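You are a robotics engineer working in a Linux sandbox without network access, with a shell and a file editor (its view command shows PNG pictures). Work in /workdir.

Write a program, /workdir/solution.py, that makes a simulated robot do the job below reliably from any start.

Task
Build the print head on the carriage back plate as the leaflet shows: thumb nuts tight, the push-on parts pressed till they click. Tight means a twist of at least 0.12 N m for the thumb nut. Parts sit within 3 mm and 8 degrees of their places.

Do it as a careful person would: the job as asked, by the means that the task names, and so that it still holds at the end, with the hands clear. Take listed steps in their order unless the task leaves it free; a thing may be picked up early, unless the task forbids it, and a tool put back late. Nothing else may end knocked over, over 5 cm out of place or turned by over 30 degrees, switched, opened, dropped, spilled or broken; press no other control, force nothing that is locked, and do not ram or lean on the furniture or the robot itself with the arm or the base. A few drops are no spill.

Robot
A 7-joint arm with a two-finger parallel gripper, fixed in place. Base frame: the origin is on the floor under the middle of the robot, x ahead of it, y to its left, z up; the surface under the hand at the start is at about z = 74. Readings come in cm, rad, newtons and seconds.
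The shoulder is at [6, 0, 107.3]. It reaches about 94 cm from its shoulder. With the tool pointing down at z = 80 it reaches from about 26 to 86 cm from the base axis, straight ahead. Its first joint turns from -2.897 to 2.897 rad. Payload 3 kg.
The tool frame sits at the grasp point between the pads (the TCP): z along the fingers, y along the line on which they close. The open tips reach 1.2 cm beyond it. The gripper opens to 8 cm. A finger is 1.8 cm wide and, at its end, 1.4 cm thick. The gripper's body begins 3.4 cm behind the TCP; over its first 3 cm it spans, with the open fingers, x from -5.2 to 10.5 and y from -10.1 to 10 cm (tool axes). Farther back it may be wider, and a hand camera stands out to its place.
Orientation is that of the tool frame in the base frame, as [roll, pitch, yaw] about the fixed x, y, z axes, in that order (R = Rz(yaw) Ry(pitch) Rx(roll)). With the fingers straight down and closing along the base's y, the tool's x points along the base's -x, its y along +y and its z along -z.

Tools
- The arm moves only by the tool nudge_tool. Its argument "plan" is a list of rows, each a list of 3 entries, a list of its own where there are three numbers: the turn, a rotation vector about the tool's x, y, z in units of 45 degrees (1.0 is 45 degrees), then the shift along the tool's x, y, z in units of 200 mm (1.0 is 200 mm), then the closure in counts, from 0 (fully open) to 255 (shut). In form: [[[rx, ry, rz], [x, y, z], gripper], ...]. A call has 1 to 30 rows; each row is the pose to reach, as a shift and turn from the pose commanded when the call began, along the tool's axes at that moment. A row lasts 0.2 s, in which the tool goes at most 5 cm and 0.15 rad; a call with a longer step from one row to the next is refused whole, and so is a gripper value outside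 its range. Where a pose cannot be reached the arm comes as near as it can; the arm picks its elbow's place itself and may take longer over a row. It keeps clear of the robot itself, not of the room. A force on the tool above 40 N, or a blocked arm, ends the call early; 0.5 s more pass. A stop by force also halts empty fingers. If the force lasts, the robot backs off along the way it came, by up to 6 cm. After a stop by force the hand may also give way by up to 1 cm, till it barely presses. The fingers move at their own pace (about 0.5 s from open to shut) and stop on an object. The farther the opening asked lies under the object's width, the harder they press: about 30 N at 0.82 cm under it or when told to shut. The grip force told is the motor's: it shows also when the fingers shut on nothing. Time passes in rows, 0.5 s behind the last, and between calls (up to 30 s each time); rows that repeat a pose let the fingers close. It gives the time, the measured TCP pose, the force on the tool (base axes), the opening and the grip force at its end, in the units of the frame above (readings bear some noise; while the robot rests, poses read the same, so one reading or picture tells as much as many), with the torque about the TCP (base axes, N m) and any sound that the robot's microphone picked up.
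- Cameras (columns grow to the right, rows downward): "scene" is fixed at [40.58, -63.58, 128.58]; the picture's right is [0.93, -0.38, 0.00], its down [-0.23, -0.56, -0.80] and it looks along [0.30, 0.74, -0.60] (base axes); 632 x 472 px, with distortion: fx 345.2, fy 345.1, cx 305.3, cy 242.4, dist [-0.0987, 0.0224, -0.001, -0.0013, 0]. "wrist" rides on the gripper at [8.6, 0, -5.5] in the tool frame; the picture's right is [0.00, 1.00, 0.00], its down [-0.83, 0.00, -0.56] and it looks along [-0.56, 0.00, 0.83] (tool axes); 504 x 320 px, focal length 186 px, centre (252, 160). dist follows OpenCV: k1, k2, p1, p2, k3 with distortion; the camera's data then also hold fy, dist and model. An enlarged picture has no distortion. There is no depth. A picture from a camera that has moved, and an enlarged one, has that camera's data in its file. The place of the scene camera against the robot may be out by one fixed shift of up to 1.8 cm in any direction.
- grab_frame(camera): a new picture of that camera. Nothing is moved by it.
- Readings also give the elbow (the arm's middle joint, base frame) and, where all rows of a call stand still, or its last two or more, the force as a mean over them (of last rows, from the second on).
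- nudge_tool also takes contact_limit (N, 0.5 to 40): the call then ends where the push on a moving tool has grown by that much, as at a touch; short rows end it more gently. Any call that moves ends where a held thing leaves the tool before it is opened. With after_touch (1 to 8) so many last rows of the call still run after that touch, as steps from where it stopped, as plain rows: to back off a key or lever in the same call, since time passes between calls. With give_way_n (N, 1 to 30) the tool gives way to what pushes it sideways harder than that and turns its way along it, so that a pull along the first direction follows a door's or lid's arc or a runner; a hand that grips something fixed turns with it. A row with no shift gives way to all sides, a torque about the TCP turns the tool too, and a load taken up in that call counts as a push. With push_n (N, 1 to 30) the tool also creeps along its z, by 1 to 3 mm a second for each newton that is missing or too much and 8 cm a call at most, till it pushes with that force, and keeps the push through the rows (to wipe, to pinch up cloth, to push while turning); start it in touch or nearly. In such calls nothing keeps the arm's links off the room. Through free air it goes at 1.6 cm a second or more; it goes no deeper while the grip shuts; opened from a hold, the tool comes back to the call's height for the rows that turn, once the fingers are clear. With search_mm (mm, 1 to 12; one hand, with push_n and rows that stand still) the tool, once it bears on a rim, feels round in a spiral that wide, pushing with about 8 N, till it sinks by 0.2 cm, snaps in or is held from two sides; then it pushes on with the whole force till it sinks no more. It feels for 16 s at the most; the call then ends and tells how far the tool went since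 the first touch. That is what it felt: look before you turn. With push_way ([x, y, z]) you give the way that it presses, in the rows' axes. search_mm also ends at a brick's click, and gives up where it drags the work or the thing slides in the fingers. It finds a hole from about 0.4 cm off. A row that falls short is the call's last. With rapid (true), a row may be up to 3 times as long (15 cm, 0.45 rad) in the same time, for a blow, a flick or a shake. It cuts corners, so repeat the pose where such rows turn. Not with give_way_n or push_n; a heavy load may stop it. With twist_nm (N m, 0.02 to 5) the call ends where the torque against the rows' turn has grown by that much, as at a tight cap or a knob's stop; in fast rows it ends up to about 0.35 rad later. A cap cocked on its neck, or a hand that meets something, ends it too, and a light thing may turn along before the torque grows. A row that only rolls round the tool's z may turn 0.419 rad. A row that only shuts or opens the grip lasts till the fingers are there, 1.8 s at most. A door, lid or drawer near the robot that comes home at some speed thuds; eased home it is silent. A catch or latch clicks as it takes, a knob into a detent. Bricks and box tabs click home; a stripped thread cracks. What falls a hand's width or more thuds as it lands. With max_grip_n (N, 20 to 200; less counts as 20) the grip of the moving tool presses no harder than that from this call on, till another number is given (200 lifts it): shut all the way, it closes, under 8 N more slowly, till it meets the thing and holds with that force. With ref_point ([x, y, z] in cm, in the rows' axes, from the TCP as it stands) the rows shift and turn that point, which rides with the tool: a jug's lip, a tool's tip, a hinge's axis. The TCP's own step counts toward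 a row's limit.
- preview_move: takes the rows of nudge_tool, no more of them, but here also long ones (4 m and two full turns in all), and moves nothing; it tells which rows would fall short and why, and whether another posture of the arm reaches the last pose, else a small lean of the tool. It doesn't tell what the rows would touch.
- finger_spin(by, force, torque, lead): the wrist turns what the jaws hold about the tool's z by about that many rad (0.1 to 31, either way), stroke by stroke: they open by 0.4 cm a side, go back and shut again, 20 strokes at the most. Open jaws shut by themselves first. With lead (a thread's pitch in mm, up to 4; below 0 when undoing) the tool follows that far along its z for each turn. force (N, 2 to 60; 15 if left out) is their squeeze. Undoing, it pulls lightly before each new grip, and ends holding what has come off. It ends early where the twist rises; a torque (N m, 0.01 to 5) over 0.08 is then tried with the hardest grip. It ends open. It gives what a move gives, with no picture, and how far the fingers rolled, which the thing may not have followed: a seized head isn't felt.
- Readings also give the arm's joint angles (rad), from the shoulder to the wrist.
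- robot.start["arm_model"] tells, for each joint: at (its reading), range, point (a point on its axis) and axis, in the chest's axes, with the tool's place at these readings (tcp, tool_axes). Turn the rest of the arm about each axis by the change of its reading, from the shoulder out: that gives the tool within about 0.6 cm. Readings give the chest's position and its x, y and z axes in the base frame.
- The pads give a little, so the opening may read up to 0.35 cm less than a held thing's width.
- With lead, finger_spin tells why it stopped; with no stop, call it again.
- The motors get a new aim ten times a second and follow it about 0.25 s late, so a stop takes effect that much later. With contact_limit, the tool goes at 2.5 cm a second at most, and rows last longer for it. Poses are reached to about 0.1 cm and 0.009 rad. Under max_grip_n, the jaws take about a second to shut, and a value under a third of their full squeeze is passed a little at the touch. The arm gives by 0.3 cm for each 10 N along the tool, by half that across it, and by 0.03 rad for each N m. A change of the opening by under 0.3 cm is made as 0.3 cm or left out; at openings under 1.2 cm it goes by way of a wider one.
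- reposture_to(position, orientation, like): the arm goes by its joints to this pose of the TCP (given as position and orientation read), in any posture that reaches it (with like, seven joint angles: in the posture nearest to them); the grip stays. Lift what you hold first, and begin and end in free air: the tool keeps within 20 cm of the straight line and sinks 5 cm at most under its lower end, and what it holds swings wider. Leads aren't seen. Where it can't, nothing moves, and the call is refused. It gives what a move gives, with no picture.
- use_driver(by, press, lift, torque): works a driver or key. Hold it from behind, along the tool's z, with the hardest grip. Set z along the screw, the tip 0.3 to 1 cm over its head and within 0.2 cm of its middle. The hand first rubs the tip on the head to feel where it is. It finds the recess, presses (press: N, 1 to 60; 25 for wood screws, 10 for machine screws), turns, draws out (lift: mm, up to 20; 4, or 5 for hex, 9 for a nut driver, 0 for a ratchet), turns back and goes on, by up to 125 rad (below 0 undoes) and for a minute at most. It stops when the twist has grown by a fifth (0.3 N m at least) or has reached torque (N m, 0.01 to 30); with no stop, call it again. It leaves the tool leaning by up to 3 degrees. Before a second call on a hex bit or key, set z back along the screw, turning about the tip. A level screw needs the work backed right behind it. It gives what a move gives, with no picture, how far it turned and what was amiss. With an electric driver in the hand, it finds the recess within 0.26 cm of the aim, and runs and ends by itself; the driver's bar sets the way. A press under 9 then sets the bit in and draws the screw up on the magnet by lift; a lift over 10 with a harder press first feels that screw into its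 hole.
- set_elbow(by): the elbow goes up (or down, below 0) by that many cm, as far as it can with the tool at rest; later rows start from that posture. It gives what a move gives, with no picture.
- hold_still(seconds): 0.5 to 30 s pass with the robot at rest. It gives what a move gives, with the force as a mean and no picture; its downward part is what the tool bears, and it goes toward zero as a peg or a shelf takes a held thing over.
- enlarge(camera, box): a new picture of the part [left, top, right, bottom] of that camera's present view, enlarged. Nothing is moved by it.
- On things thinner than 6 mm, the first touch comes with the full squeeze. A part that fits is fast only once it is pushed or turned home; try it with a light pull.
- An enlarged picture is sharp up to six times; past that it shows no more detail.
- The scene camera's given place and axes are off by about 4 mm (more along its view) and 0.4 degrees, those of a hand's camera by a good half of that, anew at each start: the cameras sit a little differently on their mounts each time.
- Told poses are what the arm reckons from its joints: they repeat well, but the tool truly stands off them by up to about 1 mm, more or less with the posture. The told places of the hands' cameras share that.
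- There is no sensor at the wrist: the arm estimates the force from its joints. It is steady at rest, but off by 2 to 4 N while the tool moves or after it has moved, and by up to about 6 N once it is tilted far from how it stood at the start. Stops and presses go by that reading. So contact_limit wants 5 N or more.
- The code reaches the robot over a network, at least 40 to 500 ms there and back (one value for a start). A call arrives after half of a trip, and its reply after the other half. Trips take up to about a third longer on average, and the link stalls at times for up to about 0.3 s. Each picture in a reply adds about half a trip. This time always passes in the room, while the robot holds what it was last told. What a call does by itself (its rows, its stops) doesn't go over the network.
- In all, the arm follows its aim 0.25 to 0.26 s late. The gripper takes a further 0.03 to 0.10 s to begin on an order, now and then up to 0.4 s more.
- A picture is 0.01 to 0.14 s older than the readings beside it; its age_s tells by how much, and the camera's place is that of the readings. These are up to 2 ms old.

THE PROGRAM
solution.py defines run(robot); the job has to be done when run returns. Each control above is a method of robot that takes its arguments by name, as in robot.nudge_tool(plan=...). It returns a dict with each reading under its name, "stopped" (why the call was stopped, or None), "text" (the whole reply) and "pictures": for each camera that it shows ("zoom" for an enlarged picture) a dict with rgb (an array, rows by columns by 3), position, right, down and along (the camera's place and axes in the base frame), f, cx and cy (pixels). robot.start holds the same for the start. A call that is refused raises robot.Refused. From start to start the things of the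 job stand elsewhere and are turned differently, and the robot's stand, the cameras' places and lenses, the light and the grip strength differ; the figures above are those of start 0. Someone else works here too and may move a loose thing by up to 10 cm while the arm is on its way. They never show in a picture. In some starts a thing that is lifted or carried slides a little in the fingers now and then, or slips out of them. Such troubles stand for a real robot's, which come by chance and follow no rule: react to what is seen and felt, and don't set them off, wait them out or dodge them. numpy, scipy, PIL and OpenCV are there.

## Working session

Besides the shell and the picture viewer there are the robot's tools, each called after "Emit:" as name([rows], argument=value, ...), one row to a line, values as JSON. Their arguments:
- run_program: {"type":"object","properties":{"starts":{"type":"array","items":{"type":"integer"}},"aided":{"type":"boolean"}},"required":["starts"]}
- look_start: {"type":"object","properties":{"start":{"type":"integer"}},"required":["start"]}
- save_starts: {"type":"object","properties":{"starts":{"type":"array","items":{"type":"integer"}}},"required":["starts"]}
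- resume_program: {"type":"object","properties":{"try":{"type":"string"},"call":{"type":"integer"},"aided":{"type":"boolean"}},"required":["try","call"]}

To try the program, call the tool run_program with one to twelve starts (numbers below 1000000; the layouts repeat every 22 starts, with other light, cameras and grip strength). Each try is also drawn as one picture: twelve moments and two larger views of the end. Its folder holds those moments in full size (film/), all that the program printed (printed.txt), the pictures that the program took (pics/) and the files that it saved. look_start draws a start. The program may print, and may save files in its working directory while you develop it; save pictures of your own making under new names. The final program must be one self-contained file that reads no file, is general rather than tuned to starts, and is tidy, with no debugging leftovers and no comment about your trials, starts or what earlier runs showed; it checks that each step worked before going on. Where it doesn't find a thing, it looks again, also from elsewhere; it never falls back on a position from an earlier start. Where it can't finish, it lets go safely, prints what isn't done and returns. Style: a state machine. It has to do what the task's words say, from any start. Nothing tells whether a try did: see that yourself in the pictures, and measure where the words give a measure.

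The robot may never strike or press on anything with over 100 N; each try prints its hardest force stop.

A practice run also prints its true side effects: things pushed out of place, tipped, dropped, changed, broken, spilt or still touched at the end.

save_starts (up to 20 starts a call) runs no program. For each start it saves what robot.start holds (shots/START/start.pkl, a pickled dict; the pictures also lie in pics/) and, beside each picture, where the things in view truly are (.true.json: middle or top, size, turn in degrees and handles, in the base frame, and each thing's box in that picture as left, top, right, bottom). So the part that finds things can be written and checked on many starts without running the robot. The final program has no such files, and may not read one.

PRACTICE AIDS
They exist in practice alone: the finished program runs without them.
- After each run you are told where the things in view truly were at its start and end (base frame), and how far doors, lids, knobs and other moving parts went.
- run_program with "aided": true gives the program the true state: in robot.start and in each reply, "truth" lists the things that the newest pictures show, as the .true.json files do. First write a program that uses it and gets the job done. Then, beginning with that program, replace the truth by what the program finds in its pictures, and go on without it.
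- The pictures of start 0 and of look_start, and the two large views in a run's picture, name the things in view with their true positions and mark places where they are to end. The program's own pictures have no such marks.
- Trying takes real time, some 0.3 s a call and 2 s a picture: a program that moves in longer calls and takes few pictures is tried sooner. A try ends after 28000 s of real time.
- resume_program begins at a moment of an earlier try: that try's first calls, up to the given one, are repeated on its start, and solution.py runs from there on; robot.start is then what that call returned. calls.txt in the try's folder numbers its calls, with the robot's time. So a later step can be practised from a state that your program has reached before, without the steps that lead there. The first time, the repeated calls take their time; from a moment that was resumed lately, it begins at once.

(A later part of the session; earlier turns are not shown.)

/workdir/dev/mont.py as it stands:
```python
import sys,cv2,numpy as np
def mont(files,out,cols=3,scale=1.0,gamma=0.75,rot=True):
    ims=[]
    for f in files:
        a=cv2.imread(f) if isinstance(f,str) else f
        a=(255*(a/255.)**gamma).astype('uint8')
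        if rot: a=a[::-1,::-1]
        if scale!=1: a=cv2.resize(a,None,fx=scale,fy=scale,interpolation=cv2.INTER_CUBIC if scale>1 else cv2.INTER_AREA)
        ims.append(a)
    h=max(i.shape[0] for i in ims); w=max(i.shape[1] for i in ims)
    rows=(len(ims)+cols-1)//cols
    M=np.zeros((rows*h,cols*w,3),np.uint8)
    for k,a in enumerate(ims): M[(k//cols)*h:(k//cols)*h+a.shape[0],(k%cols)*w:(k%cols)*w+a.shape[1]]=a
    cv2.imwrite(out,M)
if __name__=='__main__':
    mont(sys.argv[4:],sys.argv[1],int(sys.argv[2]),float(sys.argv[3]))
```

View /workdir/runs/021_start14/film.png

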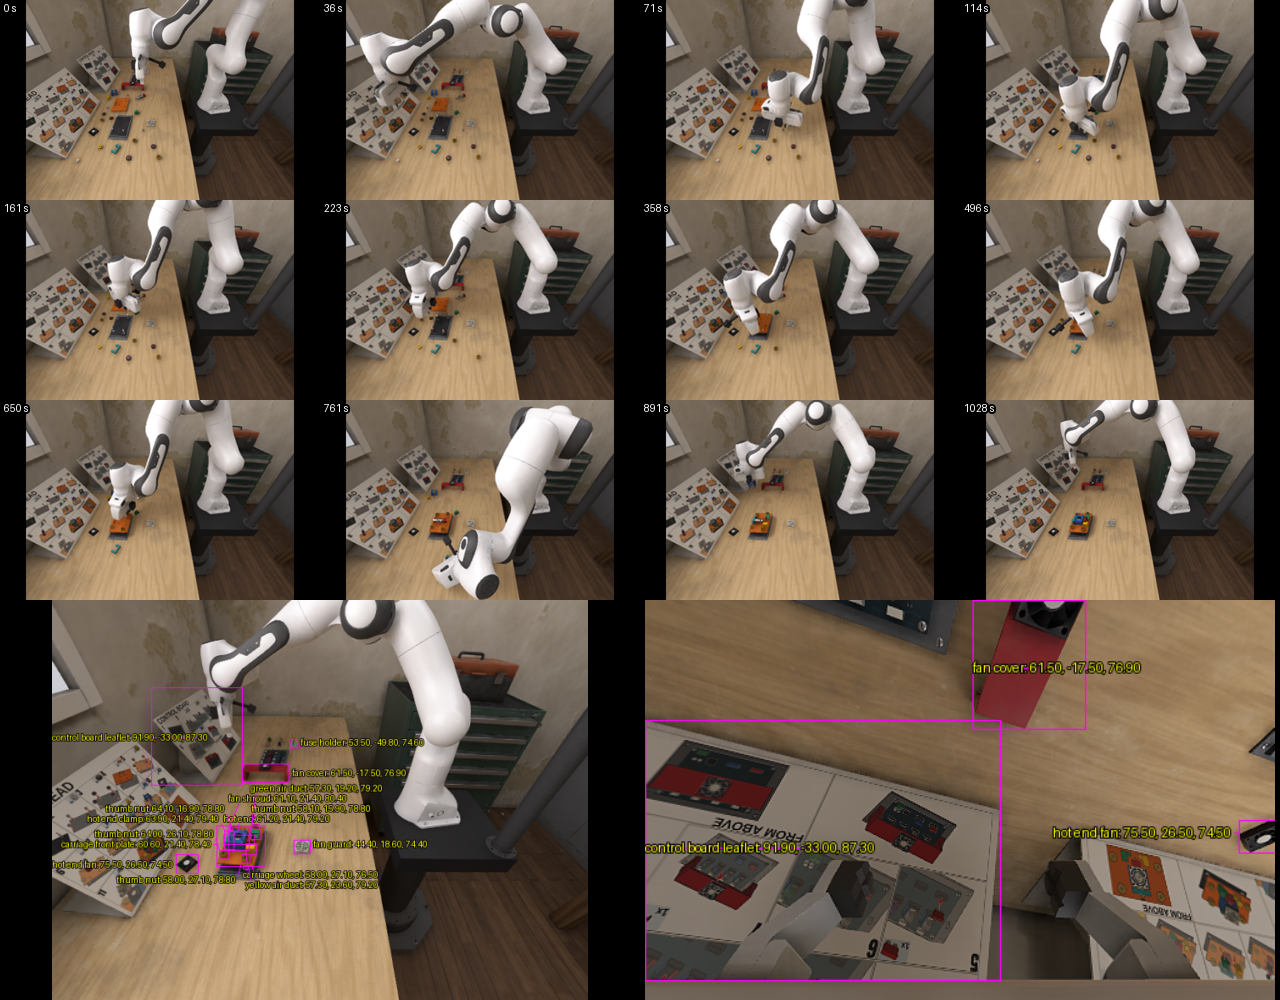

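```bash
cd /workdir && cat src/e_find.py; cat src/d_fit.py
```

```text
# ----------------------------------------------------------------------------------------------
# Finding things on the bench
# ----------------------------------------------------------------------------------------------

TABLE = 74.0


def tints_of(picture):
    """Lightness, redness and blueness of each pixel, as logarithms, against those of the bench's wood."""
    red, green, blue = np.moveaxis(np.log(cv2.GaussianBlur(picture.rgb.astype(np.float32), (0, 0), 0.8) + 8), 2, 0)
    tints = np.dstack([green, red - green, blue - green])
    wood = np.array([np.median(green), 0.16, -0.3])
    for tolerance in (0.22, 0.12, 0.08):
        near = np.linalg.norm((tints - wood) * (0.15, 1, 1), axis=2) < tolerance
        if near.any():
            wood = np.median(tints[near], axis=0)
    return tints - wood.astype(np.float32)


def jig_guesses(picture):
    """Poses of grey rectangles of about the jig's size."""
    cell = 0.25
    corner = picture.camera[:2, 3] - 60
    grid = corner + cell * np.dstack(np.mgrid[:480, :480][::-1])
    pixels = picture.project(np.dstack([grid, np.full(grid.shape[:2], TABLE + 0.5)]))
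    tints = sample(tints_of(picture), pixels)
    grey = picture.inside(pixels) & (tints[..., 2] > 0.17) & (np.abs(tints[..., 1] + 0.15) < 0.2)
    grey = cv2.morphologyEx(ndimage.binary_fill_holes(grey).astype(np.uint8), cv2.MORPH_OPEN, disc(3 / cell))
    for contour in cv2.findContours(grey, cv2.RETR_EXTERNAL, cv2.CHAIN_APPROX_NONE)[0]:
        centre, (length, width), degrees = cv2.minAreaRect(contour)
        if length < width:
            length, width, degrees = width, length, degrees + 90
        if abs(length * cell - 17.6) < 3 and abs(width * cell - 10.4) < 2.5:
            yield pose((*(corner + cell * np.array(centre)), TABLE), Z * math.radians(degrees))


def fit_pose(pictures, shape, frame, spreads=(1, 1, 0.05, 0.002, 0.002, 0.3), reaches=(10, 7, 5, 3, 2, 2)):
    """Fits a thing that stands still; the spreads are those of its shift and turn in the base frame."""
    backs = [inverse(picture.camera) for picture in pictures]
    sights = [(picture, shape) for picture in pictures]
    fit = fit_edges(sights, lambda state: [back @ nudged(frame, state) for back in backs], spreads, reaches=reaches)
    fit.frame = nudged(frame, fit.state)
    return fit


# Least and most lightness, redness and blueness of each paint
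PAINTS = {
    "orange": ((-1.4, 0.22, -1.3), (0.5, 0.8, -0.08)),
    "red": ((-2.2, 0.5, -0.08), (0.1, 2.0, 0.7)),
    "teal": ((-1.6, -2.0, 0.1), (0.6, -0.42, 0.56)),
    "green": ((-1.6, -2.0, -0.6), (0.6, -0.42, 0.14)),
    "blue": ((-2.0, -2.0, 0.5), (0.4, -0.28, 2.0)),
    "yellow": ((-1.4, -0.2, -4.0), (0.9, 0.3, -0.4)),
    "brass": ((-1.4, -0.2, -1.3), (1.2, 0.25, -0.2)),
    "black": ((-4.0, -0.36, -0.05), (-0.65, 0.25, 0.7)),
    "steel": ((-0.7, -0.32, 0.09), (1.2, 0.04, 0.5)),
}


def grown(mask, radius):
    return cv2.dilate(mask.astype(np.uint8), disc(radius)) > 0


def silhouette(picture, thing, paint=None):
    mask = np.zeros(picture.size[::-1], np.uint8)
    for corners, _, own in thing.kind.shape.solids:
        if paint in (None, own):
            pixels = np.clip(picture.project(apply(thing.frame, corners)), -9999, 9999)
            cv2.fillConvexPoly(mask, cv2.convexHull(pixels.round().astype(np.int32)), 1)
    return mask > 0


def patches(picture, mask, kind, level):
    """Pixels at which the mask has a patch of about the size of the kind's painted body, the clearest first."""
    distance = norm(picture.onto_level(picture.size / 2, level) - picture.camera[:3, 3])
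    radius = math.sqrt(np.ptp(kind.painted[:, :2], axis=0).prod() / math.pi) * picture.focal / distance
    shrink = min(1.0, 6 / radius)
    small = cv2.resize(mask.astype(np.float32), None, fx=shrink, fy=shrink, interpolation=cv2.INTER_AREA)
    core, around = (cv2.GaussianBlur(small, (0, 0), width * radius * shrink, borderType=cv2.BORDER_CONSTANT) for width in (0.6, 1.5))
    response = core - around
    rows, columns = np.nonzero((response > 0.16) & (response == cv2.dilate(response, disc(radius * shrink))))
    order = np.argsort(-response[rows, columns])
    return np.minimum((np.column_stack([columns, rows])[order] + 0.5) / shrink - 0.5, picture.size - 1)


def search(picture, shape, frames, reach, step, spreads):
    """The best fit of the shape within reach, sideways, of any of the frames."""
    back = inverse(picture.camera)
    offsets = lattice(step, (reach, reach, 0))
    scores = np.array([picture.match(shape, back @ frame, offsets @ back[:3, :3].T, 0.7 * step) for frame in frames])
    best = np.argsort(-scores.max(axis=1))[:3]
    starts = [shift(*offsets[scores[index].argmax()]) @ frames[index] for index in best]
    pixels = max(3.0, 1.5 * step * picture.focal / norm((back @ frames[0])[:3, 3]))
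    fits = [fit_pose([picture], shape, start, spreads, (*np.geomspace(pixels, 2, 4), 2)) for start in starts]
    return max(fits, key=lambda fit: fit.share)


LYING = (0.5, 0.5, 0.02, 0.002, 0.002, 0.2)


def identify(picture, kind, pixel, rests, level=TABLE):
    """The kind's best fit to the patch at the pixel; in doubt it is taken to be upright."""
    reach = 0.3 * kind.radius + 0.3
    step = max(0.1, reach / 6)
    things = []
    for rest in rests:
        period = kind.period if abs(rest[2, 2]) > 0.9 else FULL_TURN
        count = max(1, math.ceil(period * kind.radius / step / 2))
        spot = picture.onto_level(pixel, level + apply(rest, kind.patch)[2])
        turned = [turn(Z, period * index / count) @ rest for index in range(count)]
        frames = [shift(*(spot - apply(frame, kind.patch))) @ frame for frame in turned]
        fit = search(picture, kind.shape, frames, reach, step, LYING)
        things.append(Thing(kind, fit.frame, fit.share))
    return max(things, key=lambda thing: thing.share + 0.03 * thing.upright)


def bare_wood(tints):
    return (np.hypot(tints[..., 1], tints[..., 2]) < 0.11 + 0.08 * np.abs(tints[..., 0])) & (tints[..., 0] > -1.2)


def detect(picture, known=(), tumbled=(), level=TABLE):
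    """The parts in the picture besides the known ones, and the doubtful ones; tumbled kinds may lie in any way."""
    tints = tints_of(picture)
    wood = bare_wood(tints)
    taken = np.zeros(picture.size[::-1], bool)
    for thing in known:
        taken |= grown(silhouette(picture, thing), 3)
    found, hints = [], []
    for kind in KINDS:
        low, high = PAINTS[kind.paint]
        mask = ndimage.binary_fill_holes(((tints > low) & (tints < high)).all(axis=2) & ~taken) & ~taken
        for pixel in patches(picture, mask, kind, level):
            place = picture.onto_level(pixel, level + 1)
            around = picture.project(place + (kind.radius + 0.6) * Shape.spokes(Z, 24))
            if taken[round(pixel[1]), round(pixel[0])] or sample((wood | taken).astype(np.float32), around[None]).mean() < 0.4:
                continue
            thing = identify(picture, kind, pixel, kind.rests if kind in tumbled else kind.rests[:1], level)
            body = silhouette(picture, thing, kind.paint)
            seen = picture.inside(picture.project(thing.corners), 2).mean()
            if thing.share > 0.56 and seen > 0.7 and mask[body].mean() > 0.25:
                found.append(thing)
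                taken |= grown(silhouette(picture, thing), 3)
            else:
                hints.append(thing)
    return found, hints

# ----------------------------------------------------------------------------------------------
# Pictures, and fitting shapes to the edges in them
# ----------------------------------------------------------------------------------------------

WEAKEST_EDGE = 2.5
PIXEL_SPREAD = 1.5
DIRECTIONS = 8


def disc(radius):
    size = 2 * round(radius) + 1
    return cv2.getStructuringElement(cv2.MORPH_ELLIPSE, (size, size))


def lattice(step, reaches):
    """Points at even steps that reach so far from zero along x, y and z."""
    axes = [step * np.arange(-round(reach / step), round(reach / step) + 1) for reach in reaches]
    return np.stack(np.meshgrid(*axes), axis=-1).reshape(-1, 3)


def camera_pose(data):
    left, _, right = np.linalg.svd(np.array([data["right"], data["down"], data["along"]]).T)
    frame = pose(data["position"])
    frame[:3, :3] = left @ right
    return frame


def sample(image, pixels):
    pixels = np.asarray(pixels, np.float32)
    return cv2.remap(image, pixels[..., 0], pixels[..., 1], cv2.INTER_LINEAR, borderMode=cv2.BORDER_REPLICATE)


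class Picture:
    """A picture of the hand camera; blockers are (shape, camera_from_shape) of things known to be in view."""

    def __init__(self, data, tool, mount, blockers=()):
        self.rgb = np.asarray(data["rgb"])
        self.focal = data["f"]
        self.centre = np.array([data["cx"], data["cy"]]) - 0.5
        self.size = np.array(self.rgb.shape[1::-1])
        self.tool = tool
        self.camera = tool @ mount
        self.blockers = list(blockers)
        self._spread_maps = {}

    @cached_property
    def gradients(self):
        tone = cv2.GaussianBlur(np.sqrt(self.rgb.astype(np.float32) + 8), (0, 0), 1.0)
        slopes = [cv2.Sobel(tone, cv2.CV_32F, dx, 1 - dx, scale=1 / 8) for dx in (1, 0)]
        grain = np.median(np.linalg.norm(slopes[0], axis=2)) + 0.004
        return [slope / grain for slope in slopes]

    @cached_property
    def edge_maps(self):
        """For each of some directions, how sure it is that an edge runs across it: from 0 to 1 for each pixel."""
        right, down = self.gradients
        xx, xy, yy = ((first * second).sum(axis=2) for first, second in ((right, right), (right, down), (down, down)))
        maps = []
        for angle in np.arange(DIRECTIONS) * math.pi / DIRECTIONS:
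            cos, sin = math.cos(angle), math.sin(angle)
            across = np.abs(cos * cos * xx + 2 * cos * sin * xy + sin * sin * yy)
            strength = np.maximum(np.sqrt(across) - 1.2 * np.sqrt(np.abs(xx + yy - across)) - 1.5, 0)
            maps.append(strength / (strength + 4))
        return maps

    def match(self, shape, frame, offsets, tolerance):
        """How well the shape's edges lie on the picture's within tolerance, if camera_from_shape is shifted by each offset."""
        points, _, normals = self.visible_edges(shape, frame, margin=-40)
        if len(points) < 10:
            return np.zeros(len(offsets))
        every = slice(None, None, math.ceil(len(points) / 160))
        radius = int(np.clip(round(tolerance * self.focal / frame[2, 3]), 1, 20))
        if radius not in self._spread_maps:
            spread = [cv2.GaussianBlur(cv2.dilate(one, disc(radius)), (0, 0), radius / 2) for one in self.edge_maps]
            self._spread_maps[radius] = np.pad(spread, ((0, 0), (1, 1), (1, 1)), constant_values=0.2)
        directions = np.round(np.arctan2(normals[every, 1], normals[every, 0]) * DIRECTIONS / math.pi).astype(int) % DIRECTIONS
        moved = (apply(frame, points[every]) + offsets[:, None]).astype(np.float32)
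        columns, rows = np.moveaxis(np.clip(self.pixels(moved) + 1.5, 0, self.size + 1).astype(int), 2, 0)
        return self._spread_maps[radius][directions, rows, columns].mean(axis=1)

    def pixels(self, points):
        """Pixels of points that are given in the camera's frame."""
        return self.centre + self.focal * points[..., :2] / np.maximum(points[..., 2:], 0.1)

    def project(self, points):
        return self.pixels(apply(inverse(self.camera), points))

    def inside(self, pixels, margin=0):
        return ((pixels >= margin) & (pixels <= self.size - 1 - margin)).all(axis=-1)

    def onto_level(self, pixels, height):
        """Where the rays through the pixels meet a level plane."""
        flat = (np.asarray(pixels, float) - self.centre) / self.focal
        rays = np.concatenate([flat, np.ones_like(flat[..., :1])], axis=-1) @ self.camera[:3, :3].T
        return self.camera[:3, 3] + rays * (height - self.camera[2, 3]) / np.minimum(rays[..., 2:], -1e-3)

    def visible_edges(self, shape, frame, margin=3):
        """The shape's edge points in view, with their pixels and normals; frame is camera_from_shape."""
        eye = inverse(frame)[:3, 3]
        points, tangents = shape.edges_from(eye)
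        pixels = self.pixels(apply(frame, points))
        along = self.pixels(apply(frame, points + 0.01 * tangents)) - pixels
        keep = self.inside(pixels, margin) & (np.linalg.norm(along, axis=1) > 0.002 * self.focal / norm(eye))
        keep[keep] = ~shape.hides(points[keep], eye)
        for blocker, place in self.blockers:
            back = inverse(place)
            keep[keep] = ~blocker.hides(apply(back @ frame, points[keep]), back[:3, 3], blocker.margin)
        return points[keep], pixels[keep], unit(along[keep])[:, ::-1] * (1, -1)

    def edge_strength(self, pixels, normals):
        """How much the picture changes across the given directions and not along them, in units of its grain."""
        right, down = (sample(slope, pixels) for slope in self.gradients)
        nx, ny = normals[..., :1], normals[..., 1:]
        across = np.linalg.norm(right * nx + down * ny, axis=-1)
        return np.maximum(across - 0.6 * np.linalg.norm(down * nx - right * ny, axis=-1), 0)

    def nearest_edges(self, pixels, normals, reach):
        """Offset along each normal to the likeliest edge within reach, and the weight that it deserves."""
        steps = np.arange(-math.ceil(reach) - 1, math.ceil(reach) + 2, dtype=np.float32)
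        strength = self.edge_strength(pixels[:, None] + steps[:, None] * normals[:, None], normals[:, None])
        before, middle, after = strength[:, :-2], strength[:, 1:-1], strength[:, 2:]
        peaks = (middle >= before) & (middle > after) & (middle > WEAKEST_EDGE)
        score = peaks * np.sqrt(np.minimum(middle, 40)) * np.exp(-((steps[1:-1] / reach) ** 2))
        rows, best = np.arange(len(pixels)), score.argmax(axis=1)
        before, middle, after = before[rows, best], middle[rows, best], after[rows, best]
        offsets = steps[1:-1][best] + 0.5 * (after - before) / np.maximum(2 * middle - before - after, 1e-6)
        found = peaks[rows, best]
        return np.where(found, offsets, 0), found * middle**2 / (middle**2 + (2 * WEAKEST_EDGE) ** 2)


@dataclass
class Fit:
    state: np.ndarray
    spread: np.ndarray
    shares: list
    counts: list
    frame: np.ndarray = None

    @property
    def share(self):
        """The part of all edge points in view that lie on an edge of their picture."""
        return float(np.dot(self.shares, self.counts) / max(sum(self.counts), 1))


def fit_edges(sights, frames_of, spreads, start=None, reaches=(10, 7, 5, 3, 2, 2)):
    """Finds the state that lays each (picture, shape) of sights on its edges.

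    frames_of(state) gives camera_from_shape for each sight; spreads tell how far from zero the state is expected.
    """
    spreads = np.asarray(spreads, float)
    state = np.zeros(len(spreads)) if start is None else np.array(start, float)
    for reach in reaches:
        matches = []
        for (picture, shape), frame in zip(sights, frames_of(state)):
            points, pixels, normals = picture.visible_edges(shape, frame)
            offsets, weights = picture.nearest_edges(pixels, normals, reach) if len(points) else (np.zeros(0),) * 2
            matches.append((points, normals, (pixels * normals).sum(axis=1) + offsets, weights))

        def misfits(trial):
            return [
                (picture.pixels(apply(frame, points)) * normals).sum(axis=1) - goals
                for (picture, _), frame, (points, normals, goals, _) in zip(sights, frames_of(trial), matches)
            ]

        misfit = np.concatenate(misfits(state))
        trust = np.concatenate([match[3] for match in matches])
        slopes = np.stack([np.concatenate(misfits(state + step)) - misfit for step in np.eye(len(state)) * 1e-4], 1) / 1e-4
        step = np.zeros(len(state))
        for scale in (0.7, 0.5, 0.35, 0.3):
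            weights = trust / (1 + ((misfit + slopes @ step) / (scale * reach)) ** 2) ** 2 / PIXEL_SPREAD**2
            normal = slopes.T @ (slopes * weights[:, None]) + np.diag(spreads**-2)
            step = -np.linalg.solve(normal, slopes.T @ (weights * misfit) + state / spreads**2)
        state = state + step
    hits = [(np.abs(misfit) < 1.2) & (match[3] > 0) for misfit, match in zip(misfits(state), matches)]
    shares = [float(hit.mean()) if len(hit) else 0.0 for hit in hits]
    return Fit(state, np.sqrt(np.diag(np.linalg.inv(normal))), shares, [len(hit) for hit in hits])
```

View /workdir/runs/021_start10/film.png

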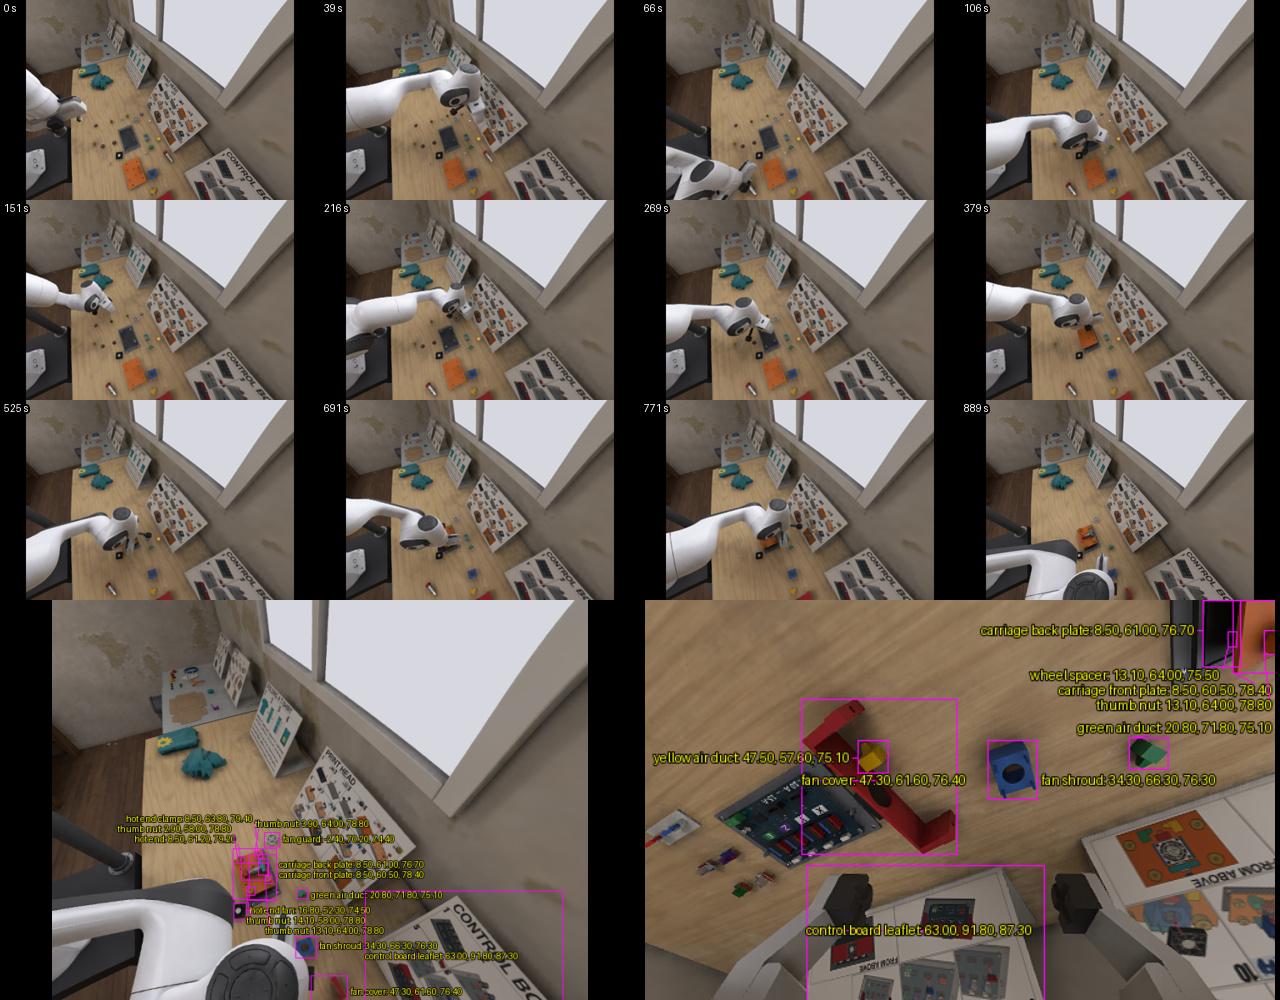

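```bash
cd /workdir && python3 dev/mont.py /tmp/m.png 2 1.2 runs/021_start10/n114.jpg runs/021_start10/n115.jpg runs/021_start10/n116.jpg runs/021_start10/n117.jpg; grep -A9 "^#9[4-9] " runs/021_start5/replies.txt | grep -v "joint\|elbow\|chest" | cut -c1-200 | head -70
```

```text
#94 nudge_tool {'plan': 22, 'contact_limit': 10}
time_s: 152.0
position: [58.16, 0.99, 80.41]
orientation: [-3.14, -0.007, -2.45]
ft_force: [-2.7, 0.1, 0.6]
wrist_torque: [-0.11, -0.2, 0.14]
gripper_width: 1.06
grasp_force: 30.8
--
#95 nudge_tool {'plan': 3, 'push_n': 12}
time_s: 153.4
position: [58.11, 0.97, 79.81]
orientation: [-3.14, -0.009, -2.45]
ft_force: [-0.6, 0.7, -0.1]
mean force: [-2.47, 0.18, 3.65]
wrist_torque: [-0.12, -0.19, 0.05]
gripper_width: 1.06
grasp_force: 31.3
--
#96 nudge_tool {'plan': 1}
time_s: 154.4
position: [58.12, 0.97, 79.84]
orientation: [-3.14, -0.007, -2.45]
ft_force: [-0.6, 0.7, -0.2]
mean force: [-0.62, 0.69, -0.23]
wrist_torque: [-0.11, -0.2, 0.04]
gripper_width: 1.06
grasp_force: 31.1
--
#97 nudge_tool {'plan': 14, 'contact_limit': 10}
time_s: 156.9
position: [58.14, 1.01, 77.91]
orientation: [-3.14, -0.009, -2.45]
ft_force: [-1.2, 0.1, 1.6]
wrist_torque: [0.06, -0.07, 0.02]
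gripper_width: 0.43
grasp_force: 31.3
--
#98 nudge_tool {'plan': 1}
time_s: 157.9
position: [58.07, 0.97, 81.8]
orientation: [-3.14, -0.011, -2.452]
ft_force: [0.4, -0.3, -2.6]
wrist_torque: [-0.13, 0.18, 0.0]
gripper_width: 0.43
grasp_force: 31.7
--
#99 nudge_tool {'plan': 6}
time_s: 160.1
position: [59.35, 1.1, 93.86]
orientation: [-3.142, 0.002, -3.126]
ft_force: [-1.5, -0.8, -0.2]
wrist_torque: [0.09, -0.14, 0.15]
gripper_width: 8.0
grasp_force: 0.0
```

View /tmp/m.png

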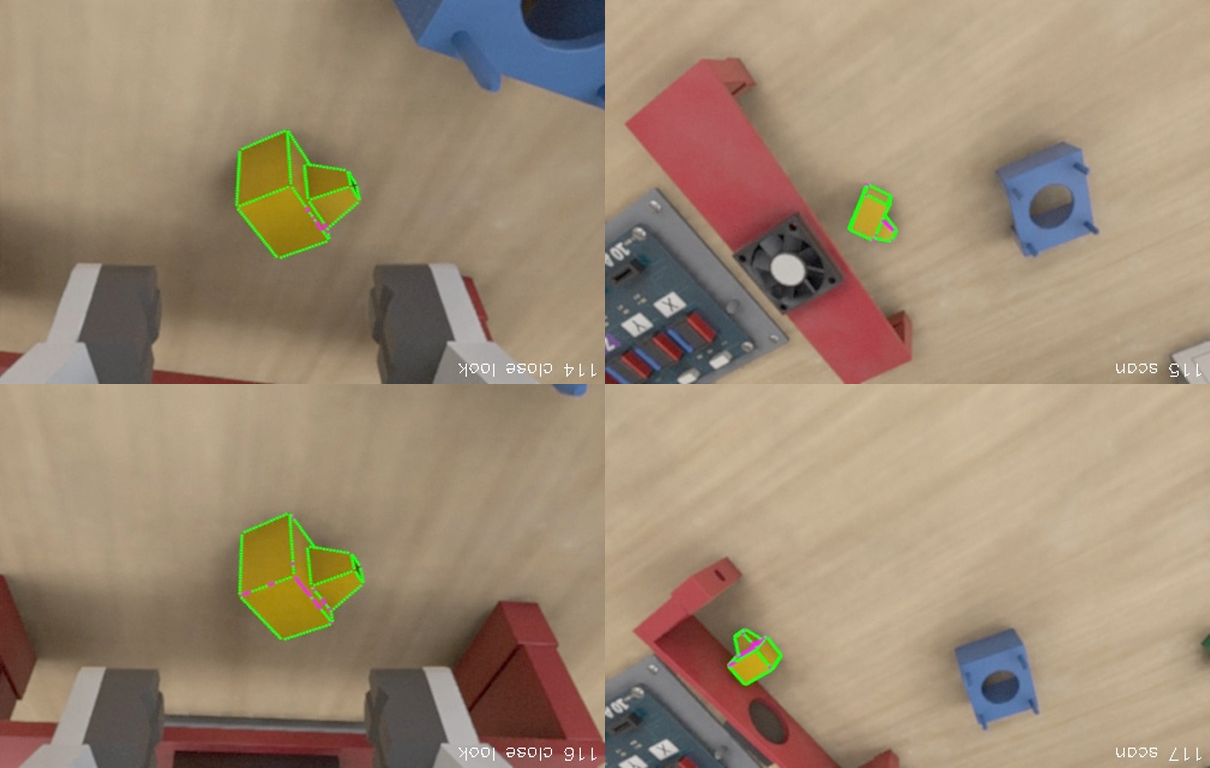

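```bash
cd /workdir && awk '/^#46[3-9] |^#47[0-9] |^#48[0-4] /{p=1} /^#485 /{p=0} p' runs/021_start10/replies.txt | grep -v "joint\|elbow\|chest\|torque\|grasp_f\|mean" | tr '\n' ' ' | sed 's/#/\n#/g' | cut -c1-260; sed -n '/def hand_points/,/^$/p;/def finger_shape/,/^$/p' src/c_parts.py
```

```text
#463 nudge_tool {'plan': 11} time_s: 856.6 position: [40.91, 62.17, 82.61] orientation: [-3.14, 0.0, -2.915] ft_force: [-0.1, -1.7, -0.7] gripper_width: 4.26 
#464 nudge_tool {'plan': 1} time_s: 857.8 position: [40.95, 62.14, 79.9] orientation: [-3.14, 0.004, -2.911] ft_force: [-0.7, -1.6, -1.6] gripper_width: 4.26 
#466 nudge_tool {'plan': 1} time_s: 859.1 position: [41.0, 62.08, 78.81] orientation: [3.14, -0.002, -2.936] ft_force: [0.6, -0.5, -1.6] gripper_width: 4.26 
#467 nudge_tool {'plan': 6, 'contact_limit': 12} time_s: 861.0 position: [41.04, 62.06, 75.79] orientation: [3.14, -0.002, -2.934] ft_force: [0.1, -1.4, -1.8] gripper_width: 4.26 
#468 nudge_tool {'plan': 1, 'max_grip_n': 100} time_s: 862.1 position: [41.04, 62.06, 75.81] orientation: [3.14, -0.002, -2.934] ft_force: [0.1, -1.4, -1.8] gripper_width: 0.0 
#469 nudge_tool {'plan': 1, 'max_grip_n': 100} time_s: 863.2 position: [41.04, 62.06, 75.81] orientation: [3.14, -0.002, -2.934] ft_force: [0.1, -1.4, -1.8] gripper_width: 4.23 
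#470 nudge_tool {'plan': 1} time_s: 864.1 position: [41.07, 62.04, 79.83] orientation: [3.14, 0.0, -2.934] ft_force: [-0.1, -1.7, -0.7] gripper_width: 4.23 
#471 nudge_tool {'plan': 2} time_s: 865.2 position: [40.99, 62.06, 84.94] orientation: [3.14, -0.002, -2.934] ft_force: [0.3, -1.2, -1.1] gripper_width: 4.23 
#472 nudge_tool {'plan': 7} time_s: 867.4 position: [42.34, 64.85, 93.8] orientation: [3.14, 0.0, -2.08] ft_force: [0.5, -0.6, -1.2] gripper_width: 8.0 
#474 nudge_tool {'plan': 9} time_s: 872.6 position: [42.41, 61.47, 87.04] orientation: [3.138, 0.138, -3.056] ft_force: [0.8, -1.1, -0.7] gripper_width: 4.21 
#475 nudge_tool {'plan': 2} time_s: 873.9 position: [42.46, 61.38, 79.89] orientation: [3.14, 0.138, -3.052] ft_force: [0.3, -0.3, -0.3] gripper_width: 4.21 
#477 nudge_tool {'plan': 1} time_s: 876.0 position: [42.47, 61.37, 78.93] orientation: [3.14, 0.138, -3.052] ft_force: [0.2, -1.0, -1.1] gripper_width: 4.21 
#478 nudge_tool {'plan': 6, 'contact_limit': 12} time_s: 878.1 position: [42.45, 61.4, 75.87] orientation: [3.138, 0.138, -3.052] ft_force: [0.4, -1.2, -1.2] gripper_width: 4.21 
#479 nudge_tool {'plan': 1, 'max_grip_n': 100} time_s: 879.2 position: [42.46, 61.4, 75.99] orientation: [3.14, 0.143, -3.053] ft_force: [-1.1, 0.0, 1.5] gripper_width: 2.44 
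#480 nudge_tool {'plan': 2} time_s: 880.3 position: [42.44, 61.39, 81.38] orientation: [-3.138, 0.14, -3.054] ft_force: [-0.6, -0.5, -1.5] gripper_width: 2.44 
#481 nudge_tool {'plan': 9} time_s: 881.6 position: [37.17, 59.28, 81.49] orientation: [3.14, 0.141, -2.658] ft_force: [0.3, -0.3, -0.9] gripper_width: 0.0 stopped in row 4: the held thing left the tool; the commanded pose is now the measured one 
#482 nudge_tool {'plan': 1} time_s: 882.5 position: [37.18, 59.23, 85.45] orientation: [3.14, 0.141, -2.658] ft_force: [0.4, 0.0, -1.8] gripper_width: 0.0 
#483 nudge_tool {'plan': 6} time_s: 884.5 position: [37.86, 60.86, 93.78] orientation: [3.142, 0.0, -2.053] ft_force: [0.0, -1.1, -2.0] gripper_width: 8.0 
def finger_shape(opening):
    shape = Shape(0.06, margin=0.1)
    for side in SIDES:

def hand_points(opening):
    """Points on the hand, and the room that each is to keep below it."""
    pieces = [
        (rectangle(span(2.6), span(10.1), -3.4), rectangle(span(3.2), span(10.1), -6), 0.6, 0.4),
        (rectangle((-5.2, -3), span(3.5), -4.5), rectangle((-5.2, -3), span(3.5), -6), 0.8, 0.4),
        (rectangle((6.8, 9.6), span(1.6), -3.4), rectangle((6.8, 10.6), span(1.6), -5), 0.6, 0.3),
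        (rectangle((3, 7), span(0.6), -5.5), rectangle((3, 7), span(0.6), -6), 0.8, 0.4),
        (rectangle(span(5.2), span(10.1), -10), rectangle(span(5.2), span(5.2), -25), 2.5, 1.0),
    ]
    for side in SIDES:
        tip, knee, root = (side * (opening / 2 + np.array(ends)) for ends in ((0, 1.43), (0.8, 1.6), (1.8, 2.8)))
        pieces.append((rectangle(span(0.9), tip, 1.2), rectangle(span(0.9), tip, -0.55), 0.35, 0))
        pieces.append((rectangle(span(0.9), knee, -0.55), rectangle(span(1.1), root, -2.3), 0.45, 0.2))
    clouds = [surface(lower, upper, step) for lower, upper, step, _ in pieces]
    return np.vstack(clouds), np.concatenate([np.full(len(cloud), piece[3]) for cloud, piece in zip(clouds, pieces)])
```

```bash
cd /workdir && cat src/c_parts.py
```

```text
# ----------------------------------------------------------------------------------------------
# The parts. Each has its origin in the middle of its underside; all axes agree in the built head.
# ----------------------------------------------------------------------------------------------

SIDES = (-1, 1)
STUDS = [(-4.6, 3.5), (4.6, 3.5), (-5.6, -2.5), (5.6, -2.5)]
STUD_TOP = 5.02
CLAMP_PINS = [(1.7 * side, 3.3) for side in SIDES]
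SHROUD_PINS = [(1.75 * side, 0.5) for side in SIDES]
DUCT_PINS = [(2.7 * side, -3.3) for side in SIDES]
FAN_PINS = [(1.6 * right, 1.6 * ahead) for right in SIDES for ahead in SIDES]


def add_holder(shape):
    shape.spacing = 0.25
    shape.box(span(8.8), span(5.2, 0.5), (0, 0.3), "grey")
    shape.box(span(7.37), span(4.78, 0.5), (0.3, 0.95), "grey", edges=False)
    shape.outline(rectangle(span(7.37), span(4.78, 0.5), 1.0))
    shape.outline(rectangle(span(6.94), span(4.33, 0.5), 1.0))
    shape.spacing = 0.1
    for x, y in STUDS:
        shape.circle(np.array([math.copysign(8.12, x), 0.5 + math.copysign(4, y), 0.44]), 0.34)
    return shape


def add_studs(shape):
    """The studs of the back plate, which has some play in its holder."""
    for x, y in STUDS:
        shape.spacing = 0.14
        shape.barrel((x, y, 0.95), (x, y, 4.82), 0.245, rims=(True, False))
        shape.spacing = 0.04
        shape.barrel((x, y, 4.82), (x, y, STUD_TOP), 0.245, end_radius=0.155, rims=(False, True), sides=False)
    shape.spacing = 0.14
    return shape


def spacer_shape():
    shape = Shape(0.08)
    shape.barrel(Z * 0.04, Z * 0.96, 0.6, "steel", rims=(False, False))
    for shoulder, face in ((0.04, 0), (0.96, 1)):
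        shape.barrel(Z * shoulder, Z * face, 0.6, "steel", end_radius=0.561, rims=(False, False), sides=False)
        shape.circle(Z * face, 0.263)
    shape.circle(Z * 1.0, 0.561)
    shape.circle(Z * 0.03, 0.595)
    return shape


def wheel_shape():
    shape = Shape(0.11)
    shape.barrel(Z * 0.215, Z * 0.775, 1.195, "black")
    for shoulder, face in ((0.215, 0), (0.775, 1)):
        shape.barrel(Z * shoulder, Z * face, 1.195, end_radius=0.968, rims=(False, True), sides=False)
        for radius in (0.264, 0.408, 0.664, 0.794):
            shape.circle(Z * face, radius)
    return shape


def nut_shape():
    shape = Shape(0.09)
    shape.barrel(Z * 0, Z * 0.31, 0.55)
    shape.barrel(Z * 0.33, Z * 1.25, 1.0, "brass", rims=(False, False))
    shape.barrel(Z * 1.25, Z * 1.3, 1.0, "brass", end_radius=0.955, rims=(False, True), sides=False)
    shape.circle(Z * 0.31, 0.98)
    for z in (0, 1.3):
        shape.circle(Z * z, 0.275)
    return shape


def plate_shape():
    top = 1.03
    shape = Shape(0.3)
    shape.box(span(6.8), span(4.9), (0.6, top), "orange")
    shape.spacing = 0.11
    for x, y in STUDS:
        shape.circle(np.array([x, y, top]), 0.29)
        shape.barrel((x, y, 0), (x, y, 0.6), 0.5, rims=(False, False), sides=False)
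    for x, y in CLAMP_PINS + SHROUD_PINS:
        shape.pin((x, y, top), 1.2, 0.235, 0.1, 0.25)
    for side in SIDES:
        for foot, tip, taper, height in (
            ((span(0.265, 2.7 * side), span(0.265, -3.3)), (span(0.125, 2.7 * side), span(0.125, -3.3)), 0.3, 0.97),
            (((0.64 * side, 1.06 * side), span(0.25, 3.3)), ((0.78 * side, 1.06 * side), span(0.114, 3.3)), 0.2, 1.72),
        ):
            shape.box(*foot, (top, top + height - taper))
            shape.prism(rectangle(*foot, top + height - taper), rectangle(*tip, top + height))
    return shape


def hot_end_shape():
    def on_axis(y):
        return np.array([0, y, 1.1])

    shape = Shape(0.14)
    shape.box(span(1.08), (-3.5, -2.27), (0.02, 2.18), "red")
    shape.barrel(on_axis(-4.1), on_axis(-3.5), 0.3, rims=(False, False), sides=False)
    shape.barrel(on_axis(-1.67), on_axis(1.78), 1.07, rims=(False, False), sides=False)
    for fin in range(11):
        for y in span(0.07, -1.6 + 0.331 * fin):
            shape.circle(on_axis(y), 1.1, Y)
    shape.barrel(on_axis(2.05), on_axis(2.45), 0.8)
    shape.barrel(on_axis(2.45), on_axis(3.05), 0.6, rims=(False, False))
    shape.barrel(on_axis(3.05), on_axis(3.46), 0.8)
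    shape.barrel(on_axis(4.15), on_axis(4.26), 0.49, sides=False)
    return shape


def clamp_shape():
    shape = Shape(0.11)
    for side in SIDES:
        shape.box((1.155 * side, 2.24 * side), span(0.47), (0, 2.03), "teal", edges=False)
        shape.circle(X * 1.7 * side, 0.275)
    shape.box(span(2.24), span(0.47), (2.03, 2.58), "teal", edges=False)
    shape.box(span(1.155), span(0.22), (1.75, 2.03), "teal")
    shape.arch(2.24, 1.155, 0.47, 2.03, 2.58)
    return shape


def duct_shape(side, paint):
    """side tells toward which end of x the spout points."""
    shape = Shape(0.1)
    shape.box(span(0.75), span(1.1), (0, 2.2), paint)
    root = [(0.75 * side, y, z) for y, z, _ in rectangle((-1.1, 0.1), (0.4, 1.8), 0)]
    mouth = [(1.8 * side, y, z) for y, z, _ in rectangle((-0.95, -0.35), (0.8, 1.4), 0)]
    shape.prism(root, mouth, paint)
    return shape


def shroud_shape():
    shape = Shape(0.14)
    for side in SIDES:
        shape.box((1.25 * side, 2.25 * side), span(2), (0, 2.6), "blue", edges=False)
    shape.box(span(2.25), span(2), (2.6, 2.9), "blue", edges=False)
    shape.arch(2.25, 1.25, 2, 2.6, 2.9)
    shape.circle(Z * 2.9, 1.2)
    for x, y in FAN_PINS:
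        shape.pin((x, y, 2.9), 1.66, 0.16, 0.07, 0.2)
    return shape


def frame_shape(height, rings, paint):
    """The square frame of the fan or of its guard."""
    shape = Shape(0.14)
    shape.box(span(2), span(2), (0, height), paint)
    for radius in rings:
        shape.circle(Z * height, radius)
    shape.circle(Z * 0, rings[-1])
    for x, y in FAN_PINS:
        for z in (0, height):
            shape.circle(np.array([x, y, z]), 0.217)
    return shape


@dataclass
class Grip:
    axis: np.ndarray  # the fingers close along it
    width: float
    point: tuple  # where the fingertips are on the upright part
    mounts: bool = True  # whether the fingers have room on the print head with it


@dataclass(eq=False)
class Kind:
    name: str
    shape: Shape
    paint: str
    period: float  # the turn about z after which it is the same; 0 if it is round
    grips: tuple = ()
    lies: tuple = ()  # the turns about x and y, in quarters, by which it may lie other than upright

    @cached_property
    def middle(self):
        corners = self.shape.corners
        return (corners.min(axis=0) + corners.max(axis=0)) / 2

    @cached_property
    def radius(self):
        return float(np.linalg.norm(self.shape.corners - self.middle, axis=1).max())

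    @cached_property
    def painted(self):
        return np.vstack([corners for corners, _, paint in self.shape.solids if paint == self.paint])

    @cached_property
    def patch(self):
        """The middle of the painted body."""
        return (self.painted.min(axis=0) + self.painted.max(axis=0)) / 2

    @cached_property
    def top(self):
        """The height of the surface on which the part is pressed."""
        return self.painted[:, 2].max()

    @cached_property
    def rests(self):
        """The ways to lie on the level of the origin, upright first."""
        turns = [pose(rotvec=np.array([*quarters, 0]) * math.pi / 2) for quarters in ((0, 0), *self.lies)]
        return [shift(z=-apply(one, self.shape.corners)[:, 2].min()) @ one for one in turns]


@dataclass(eq=False)
class Thing:
    kind: Kind
    frame: np.ndarray
    share: float = 1.0

    @property
    def middle(self):
        return apply(self.frame, self.kind.middle)

    @property
    def corners(self):
        return apply(self.frame, self.kind.shape.corners)

    @property
    def upright(self):
        return self.frame[2, 2] > 0.94


ON_RIM = ((1, 0),)
ON_SIDE = ((1, 0), (0, 1), (2, 0))
ON_ANY_SIDE = (*ON_SIDE, (-1, 0), (0, -1))
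CLAMP_GRIPS = (
    Grip(X, 4.48, (0, 0, 1.6)),
    Grip(Y, 0.94, (0, 0, 1.5), mounts=False),
    *(Grip(Z, 2.58, (1.7 * side, 0, 1.29), mounts=False) for side in SIDES),
)
DUCT_GRIPS = (Grip(Y, 2.2, (0, 0, 0.8)), Grip(X, 1.5, (0, 1.15, 0.6), mounts=False))
SHROUD_GRIPS = (Grip(X, 4.5, (0, 0, 1.4)), Grip(Y, 4.0, (0, 0, 1.8), mounts=False))
FRAME_GRIPS = (Grip(X, 4.0, (0, 0, 0.15)), Grip(Y, 4.0, (0, 0, 0.15)))
GUARD_RINGS = (0.754, 0.94, 1.255, 1.437, 1.806)

JIG_SHAPE = add_studs(add_holder(Shape()))
HOLDER = Kind("holder", add_holder(Shape()), "grey", FULL_TURN)
BACK = Kind("back plate", add_studs(Shape()), "grey", FULL_TURN)
SPACER = Kind("spacer", spacer_shape(), "steel", 0, (Grip(X, 1.2, (0, 0, 0.22)),), ON_RIM)
WHEEL = Kind("wheel", wheel_shape(), "black", 0, (Grip(X, 2.4, (0, 0, 0.15)),), ON_RIM)
PLATE = Kind("front plate", plate_shape(), "orange", FULL_TURN, (Grip(X, 3.97, (0, 0.5, 1.18)),))
NUT = Kind("thumb nut", nut_shape(), "brass", 0, (Grip(X, 2.0, (0, 0, 0.55)),), ((1, 0), (2, 0)))
HOT_END = Kind("hot end", hot_end_shape(), "red", FULL_TURN, (Grip(X, 2.2, (0, -1.9, 0.4)), Grip(X, 2.2, (0, 0.4, 0.4), mounts=False)))
CLAMP = Kind("clamp", clamp_shape(), "teal", math.pi, CLAMP_GRIPS, ON_SIDE)
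YELLOW_DUCT = Kind("yellow duct", duct_shape(1, "yellow"), "yellow", FULL_TURN, DUCT_GRIPS, ON_ANY_SIDE)
GREEN_DUCT = Kind("green duct", duct_shape(-1, "green"), "green", FULL_TURN, DUCT_GRIPS, ON_ANY_SIDE)
SHROUD = Kind("shroud", shroud_shape(), "blue", math.pi, SHROUD_GRIPS, ON_SIDE)
FAN = Kind("fan", frame_shape(1.0, (0.81, 1.85), "black"), "black", math.pi / 2, FRAME_GRIPS, ON_SIDE[::2])
GUARD = Kind("guard", frame_shape(0.8, GUARD_RINGS, "steel"), "steel", math.pi / 2, FRAME_GRIPS, ON_SIDE[::2])
KINDS = (PLATE, HOT_END, SHROUD, GUARD, FAN, CLAMP, GREEN_DUCT, WHEEL, NUT, YELLOW_DUCT, SPACER)


@dataclass(eq=False)
class Step:
    """One part of the leaflet, which is lowered onto pins of its base; places are in the frame of the back plate."""

    kind: Kind
    base: Kind
    seat: tuple
    pins: list
    entry: float  # how far above its seat it meets the pins
    push_opening: float  # the opening at which the fingertips fit on its top
    clicks: bool = False
    thing: Thing = None  # the part, once it is there
    sure: bool = False  # whether it was found to be home and fast
    tries: int = 0


def leaflet():
    deck = 4.03
    fan_pins = [(x, y + 0.5) for x, y in FAN_PINS]
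    return [
        *(Step(SPACER, BACK, (*stud, 1.0), [stud], STUD_TOP - 1.0, 0.75) for stud in STUDS),
        *(Step(WHEEL, BACK, (*stud, 2.0), [stud], STUD_TOP - 2.0, 1.0) for stud in STUDS),
        Step(PLATE, BACK, (0, 0, 3.0), STUDS, STUD_TOP - 3.0, 0.0),
        *(Step(NUT, BACK, (*stud, 4.1), [stud], STUD_TOP - 4.1, None) for stud in STUDS),
        Step(HOT_END, PLATE, (0, 0.55, deck), CLAMP_PINS, 1.3, 0.0),
        Step(CLAMP, PLATE, (0, 3.3, deck), CLAMP_PINS, 1.2, 1.3, clicks=True),
        Step(YELLOW_DUCT, PLATE, (*DUCT_PINS[0], deck), DUCT_PINS[:1], 0.97, 0.0, clicks=True),
        Step(GREEN_DUCT, PLATE, (*DUCT_PINS[1], deck), DUCT_PINS[1:], 0.97, 0.0, clicks=True),
        Step(SHROUD, PLATE, (0, 0.5, deck), SHROUD_PINS, 1.2, 2.5, clicks=True),
        Step(FAN, SHROUD, (0, 0.5, deck + 2.9), fan_pins, 1.66, 2.6),
        Step(GUARD, SHROUD, (0, 0.5, deck + 3.9), fan_pins, 0.66, 2.6, clicks=True),
    ]


# ----------------------------------------------------------------------------------------------
# The hand, in the tool's frame
# ----------------------------------------------------------------------------------------------


def finger_shape(opening):
    shape = Shape(0.06, margin=0.1)
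    for side in SIDES:

        def out(*distances):
            return [side * (opening / 2 + distance) for distance in distances]

        shape.box(span(0.88), out(-0.1, 1.43), (-0.54, 1.0), edges=False)
        shape.prism(rectangle(span(0.9), out(0.8, 1.6), -0.54), rectangle(span(1.1), out(1.8, 2.8), -2.3), edges=False)
        for x, z, reach in ((0.88, -0.543, (0.1, 0.75)), (0.88, 0.959, (0.25, 0.8)), (-0.88, -0.543, (0, 0.6))):
            shape.line(*[(x + 0.001 * x, y, z + 0.001 * z) for y in out(*reach)])
        for y in out(0.933, 1.426):
            shape.line((0.881, y, -0.5), (0.881, y, 0.85))
    return shape


def surface(lower, upper, step):
    """Points on the faces of a solid that lies between two rectangles."""
    counts = [max(2, math.ceil(norm(edge) / step) + 1) for edge in (lower[1] - lower[0], lower[3] - lower[0], upper[0] - lower[0])]
    weights = np.stack(np.meshgrid(*(np.linspace(0, 1, count) for count in counts)), axis=-1).reshape(-1, 3)
    first, second, up = weights[((weights == 0) | (weights == 1)).any(axis=1)].T[..., None]
    low, high = (end[0] + first * (end[1] - end[0]) + second * (end[3] - end[0]) for end in (lower, upper))
    return low + up * (high - low)


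@cache
def hand_points(opening):
    """Points on the hand, and the room that each is to keep below it."""
    pieces = [
        (rectangle(span(2.6), span(10.1), -3.4), rectangle(span(3.2), span(10.1), -6), 0.6, 0.4),
        (rectangle((-5.2, -3), span(3.5), -4.5), rectangle((-5.2, -3), span(3.5), -6), 0.8, 0.4),
        (rectangle((6.8, 9.6), span(1.6), -3.4), rectangle((6.8, 10.6), span(1.6), -5), 0.6, 0.3),
        (rectangle((3, 7), span(0.6), -5.5), rectangle((3, 7), span(0.6), -6), 0.8, 0.4),
        (rectangle(span(5.2), span(10.1), -10), rectangle(span(5.2), span(5.2), -25), 2.5, 1.0),
    ]
    for side in SIDES:
        tip, knee, root = (side * (opening / 2 + np.array(ends)) for ends in ((0, 1.43), (0.8, 1.6), (1.8, 2.8)))
        pieces.append((rectangle(span(0.9), tip, 1.2), rectangle(span(0.9), tip, -0.55), 0.35, 0))
        pieces.append((rectangle(span(0.9), knee, -0.55), rectangle(span(1.1), root, -2.3), 0.45, 0.2))
    clouds = [surface(lower, upper, step) for lower, upper, step, _ in pieces]
    return np.vstack(clouds), np.concatenate([np.full(len(cloud), piece[3]) for cloud, piece in zip(clouds, pieces)])
```

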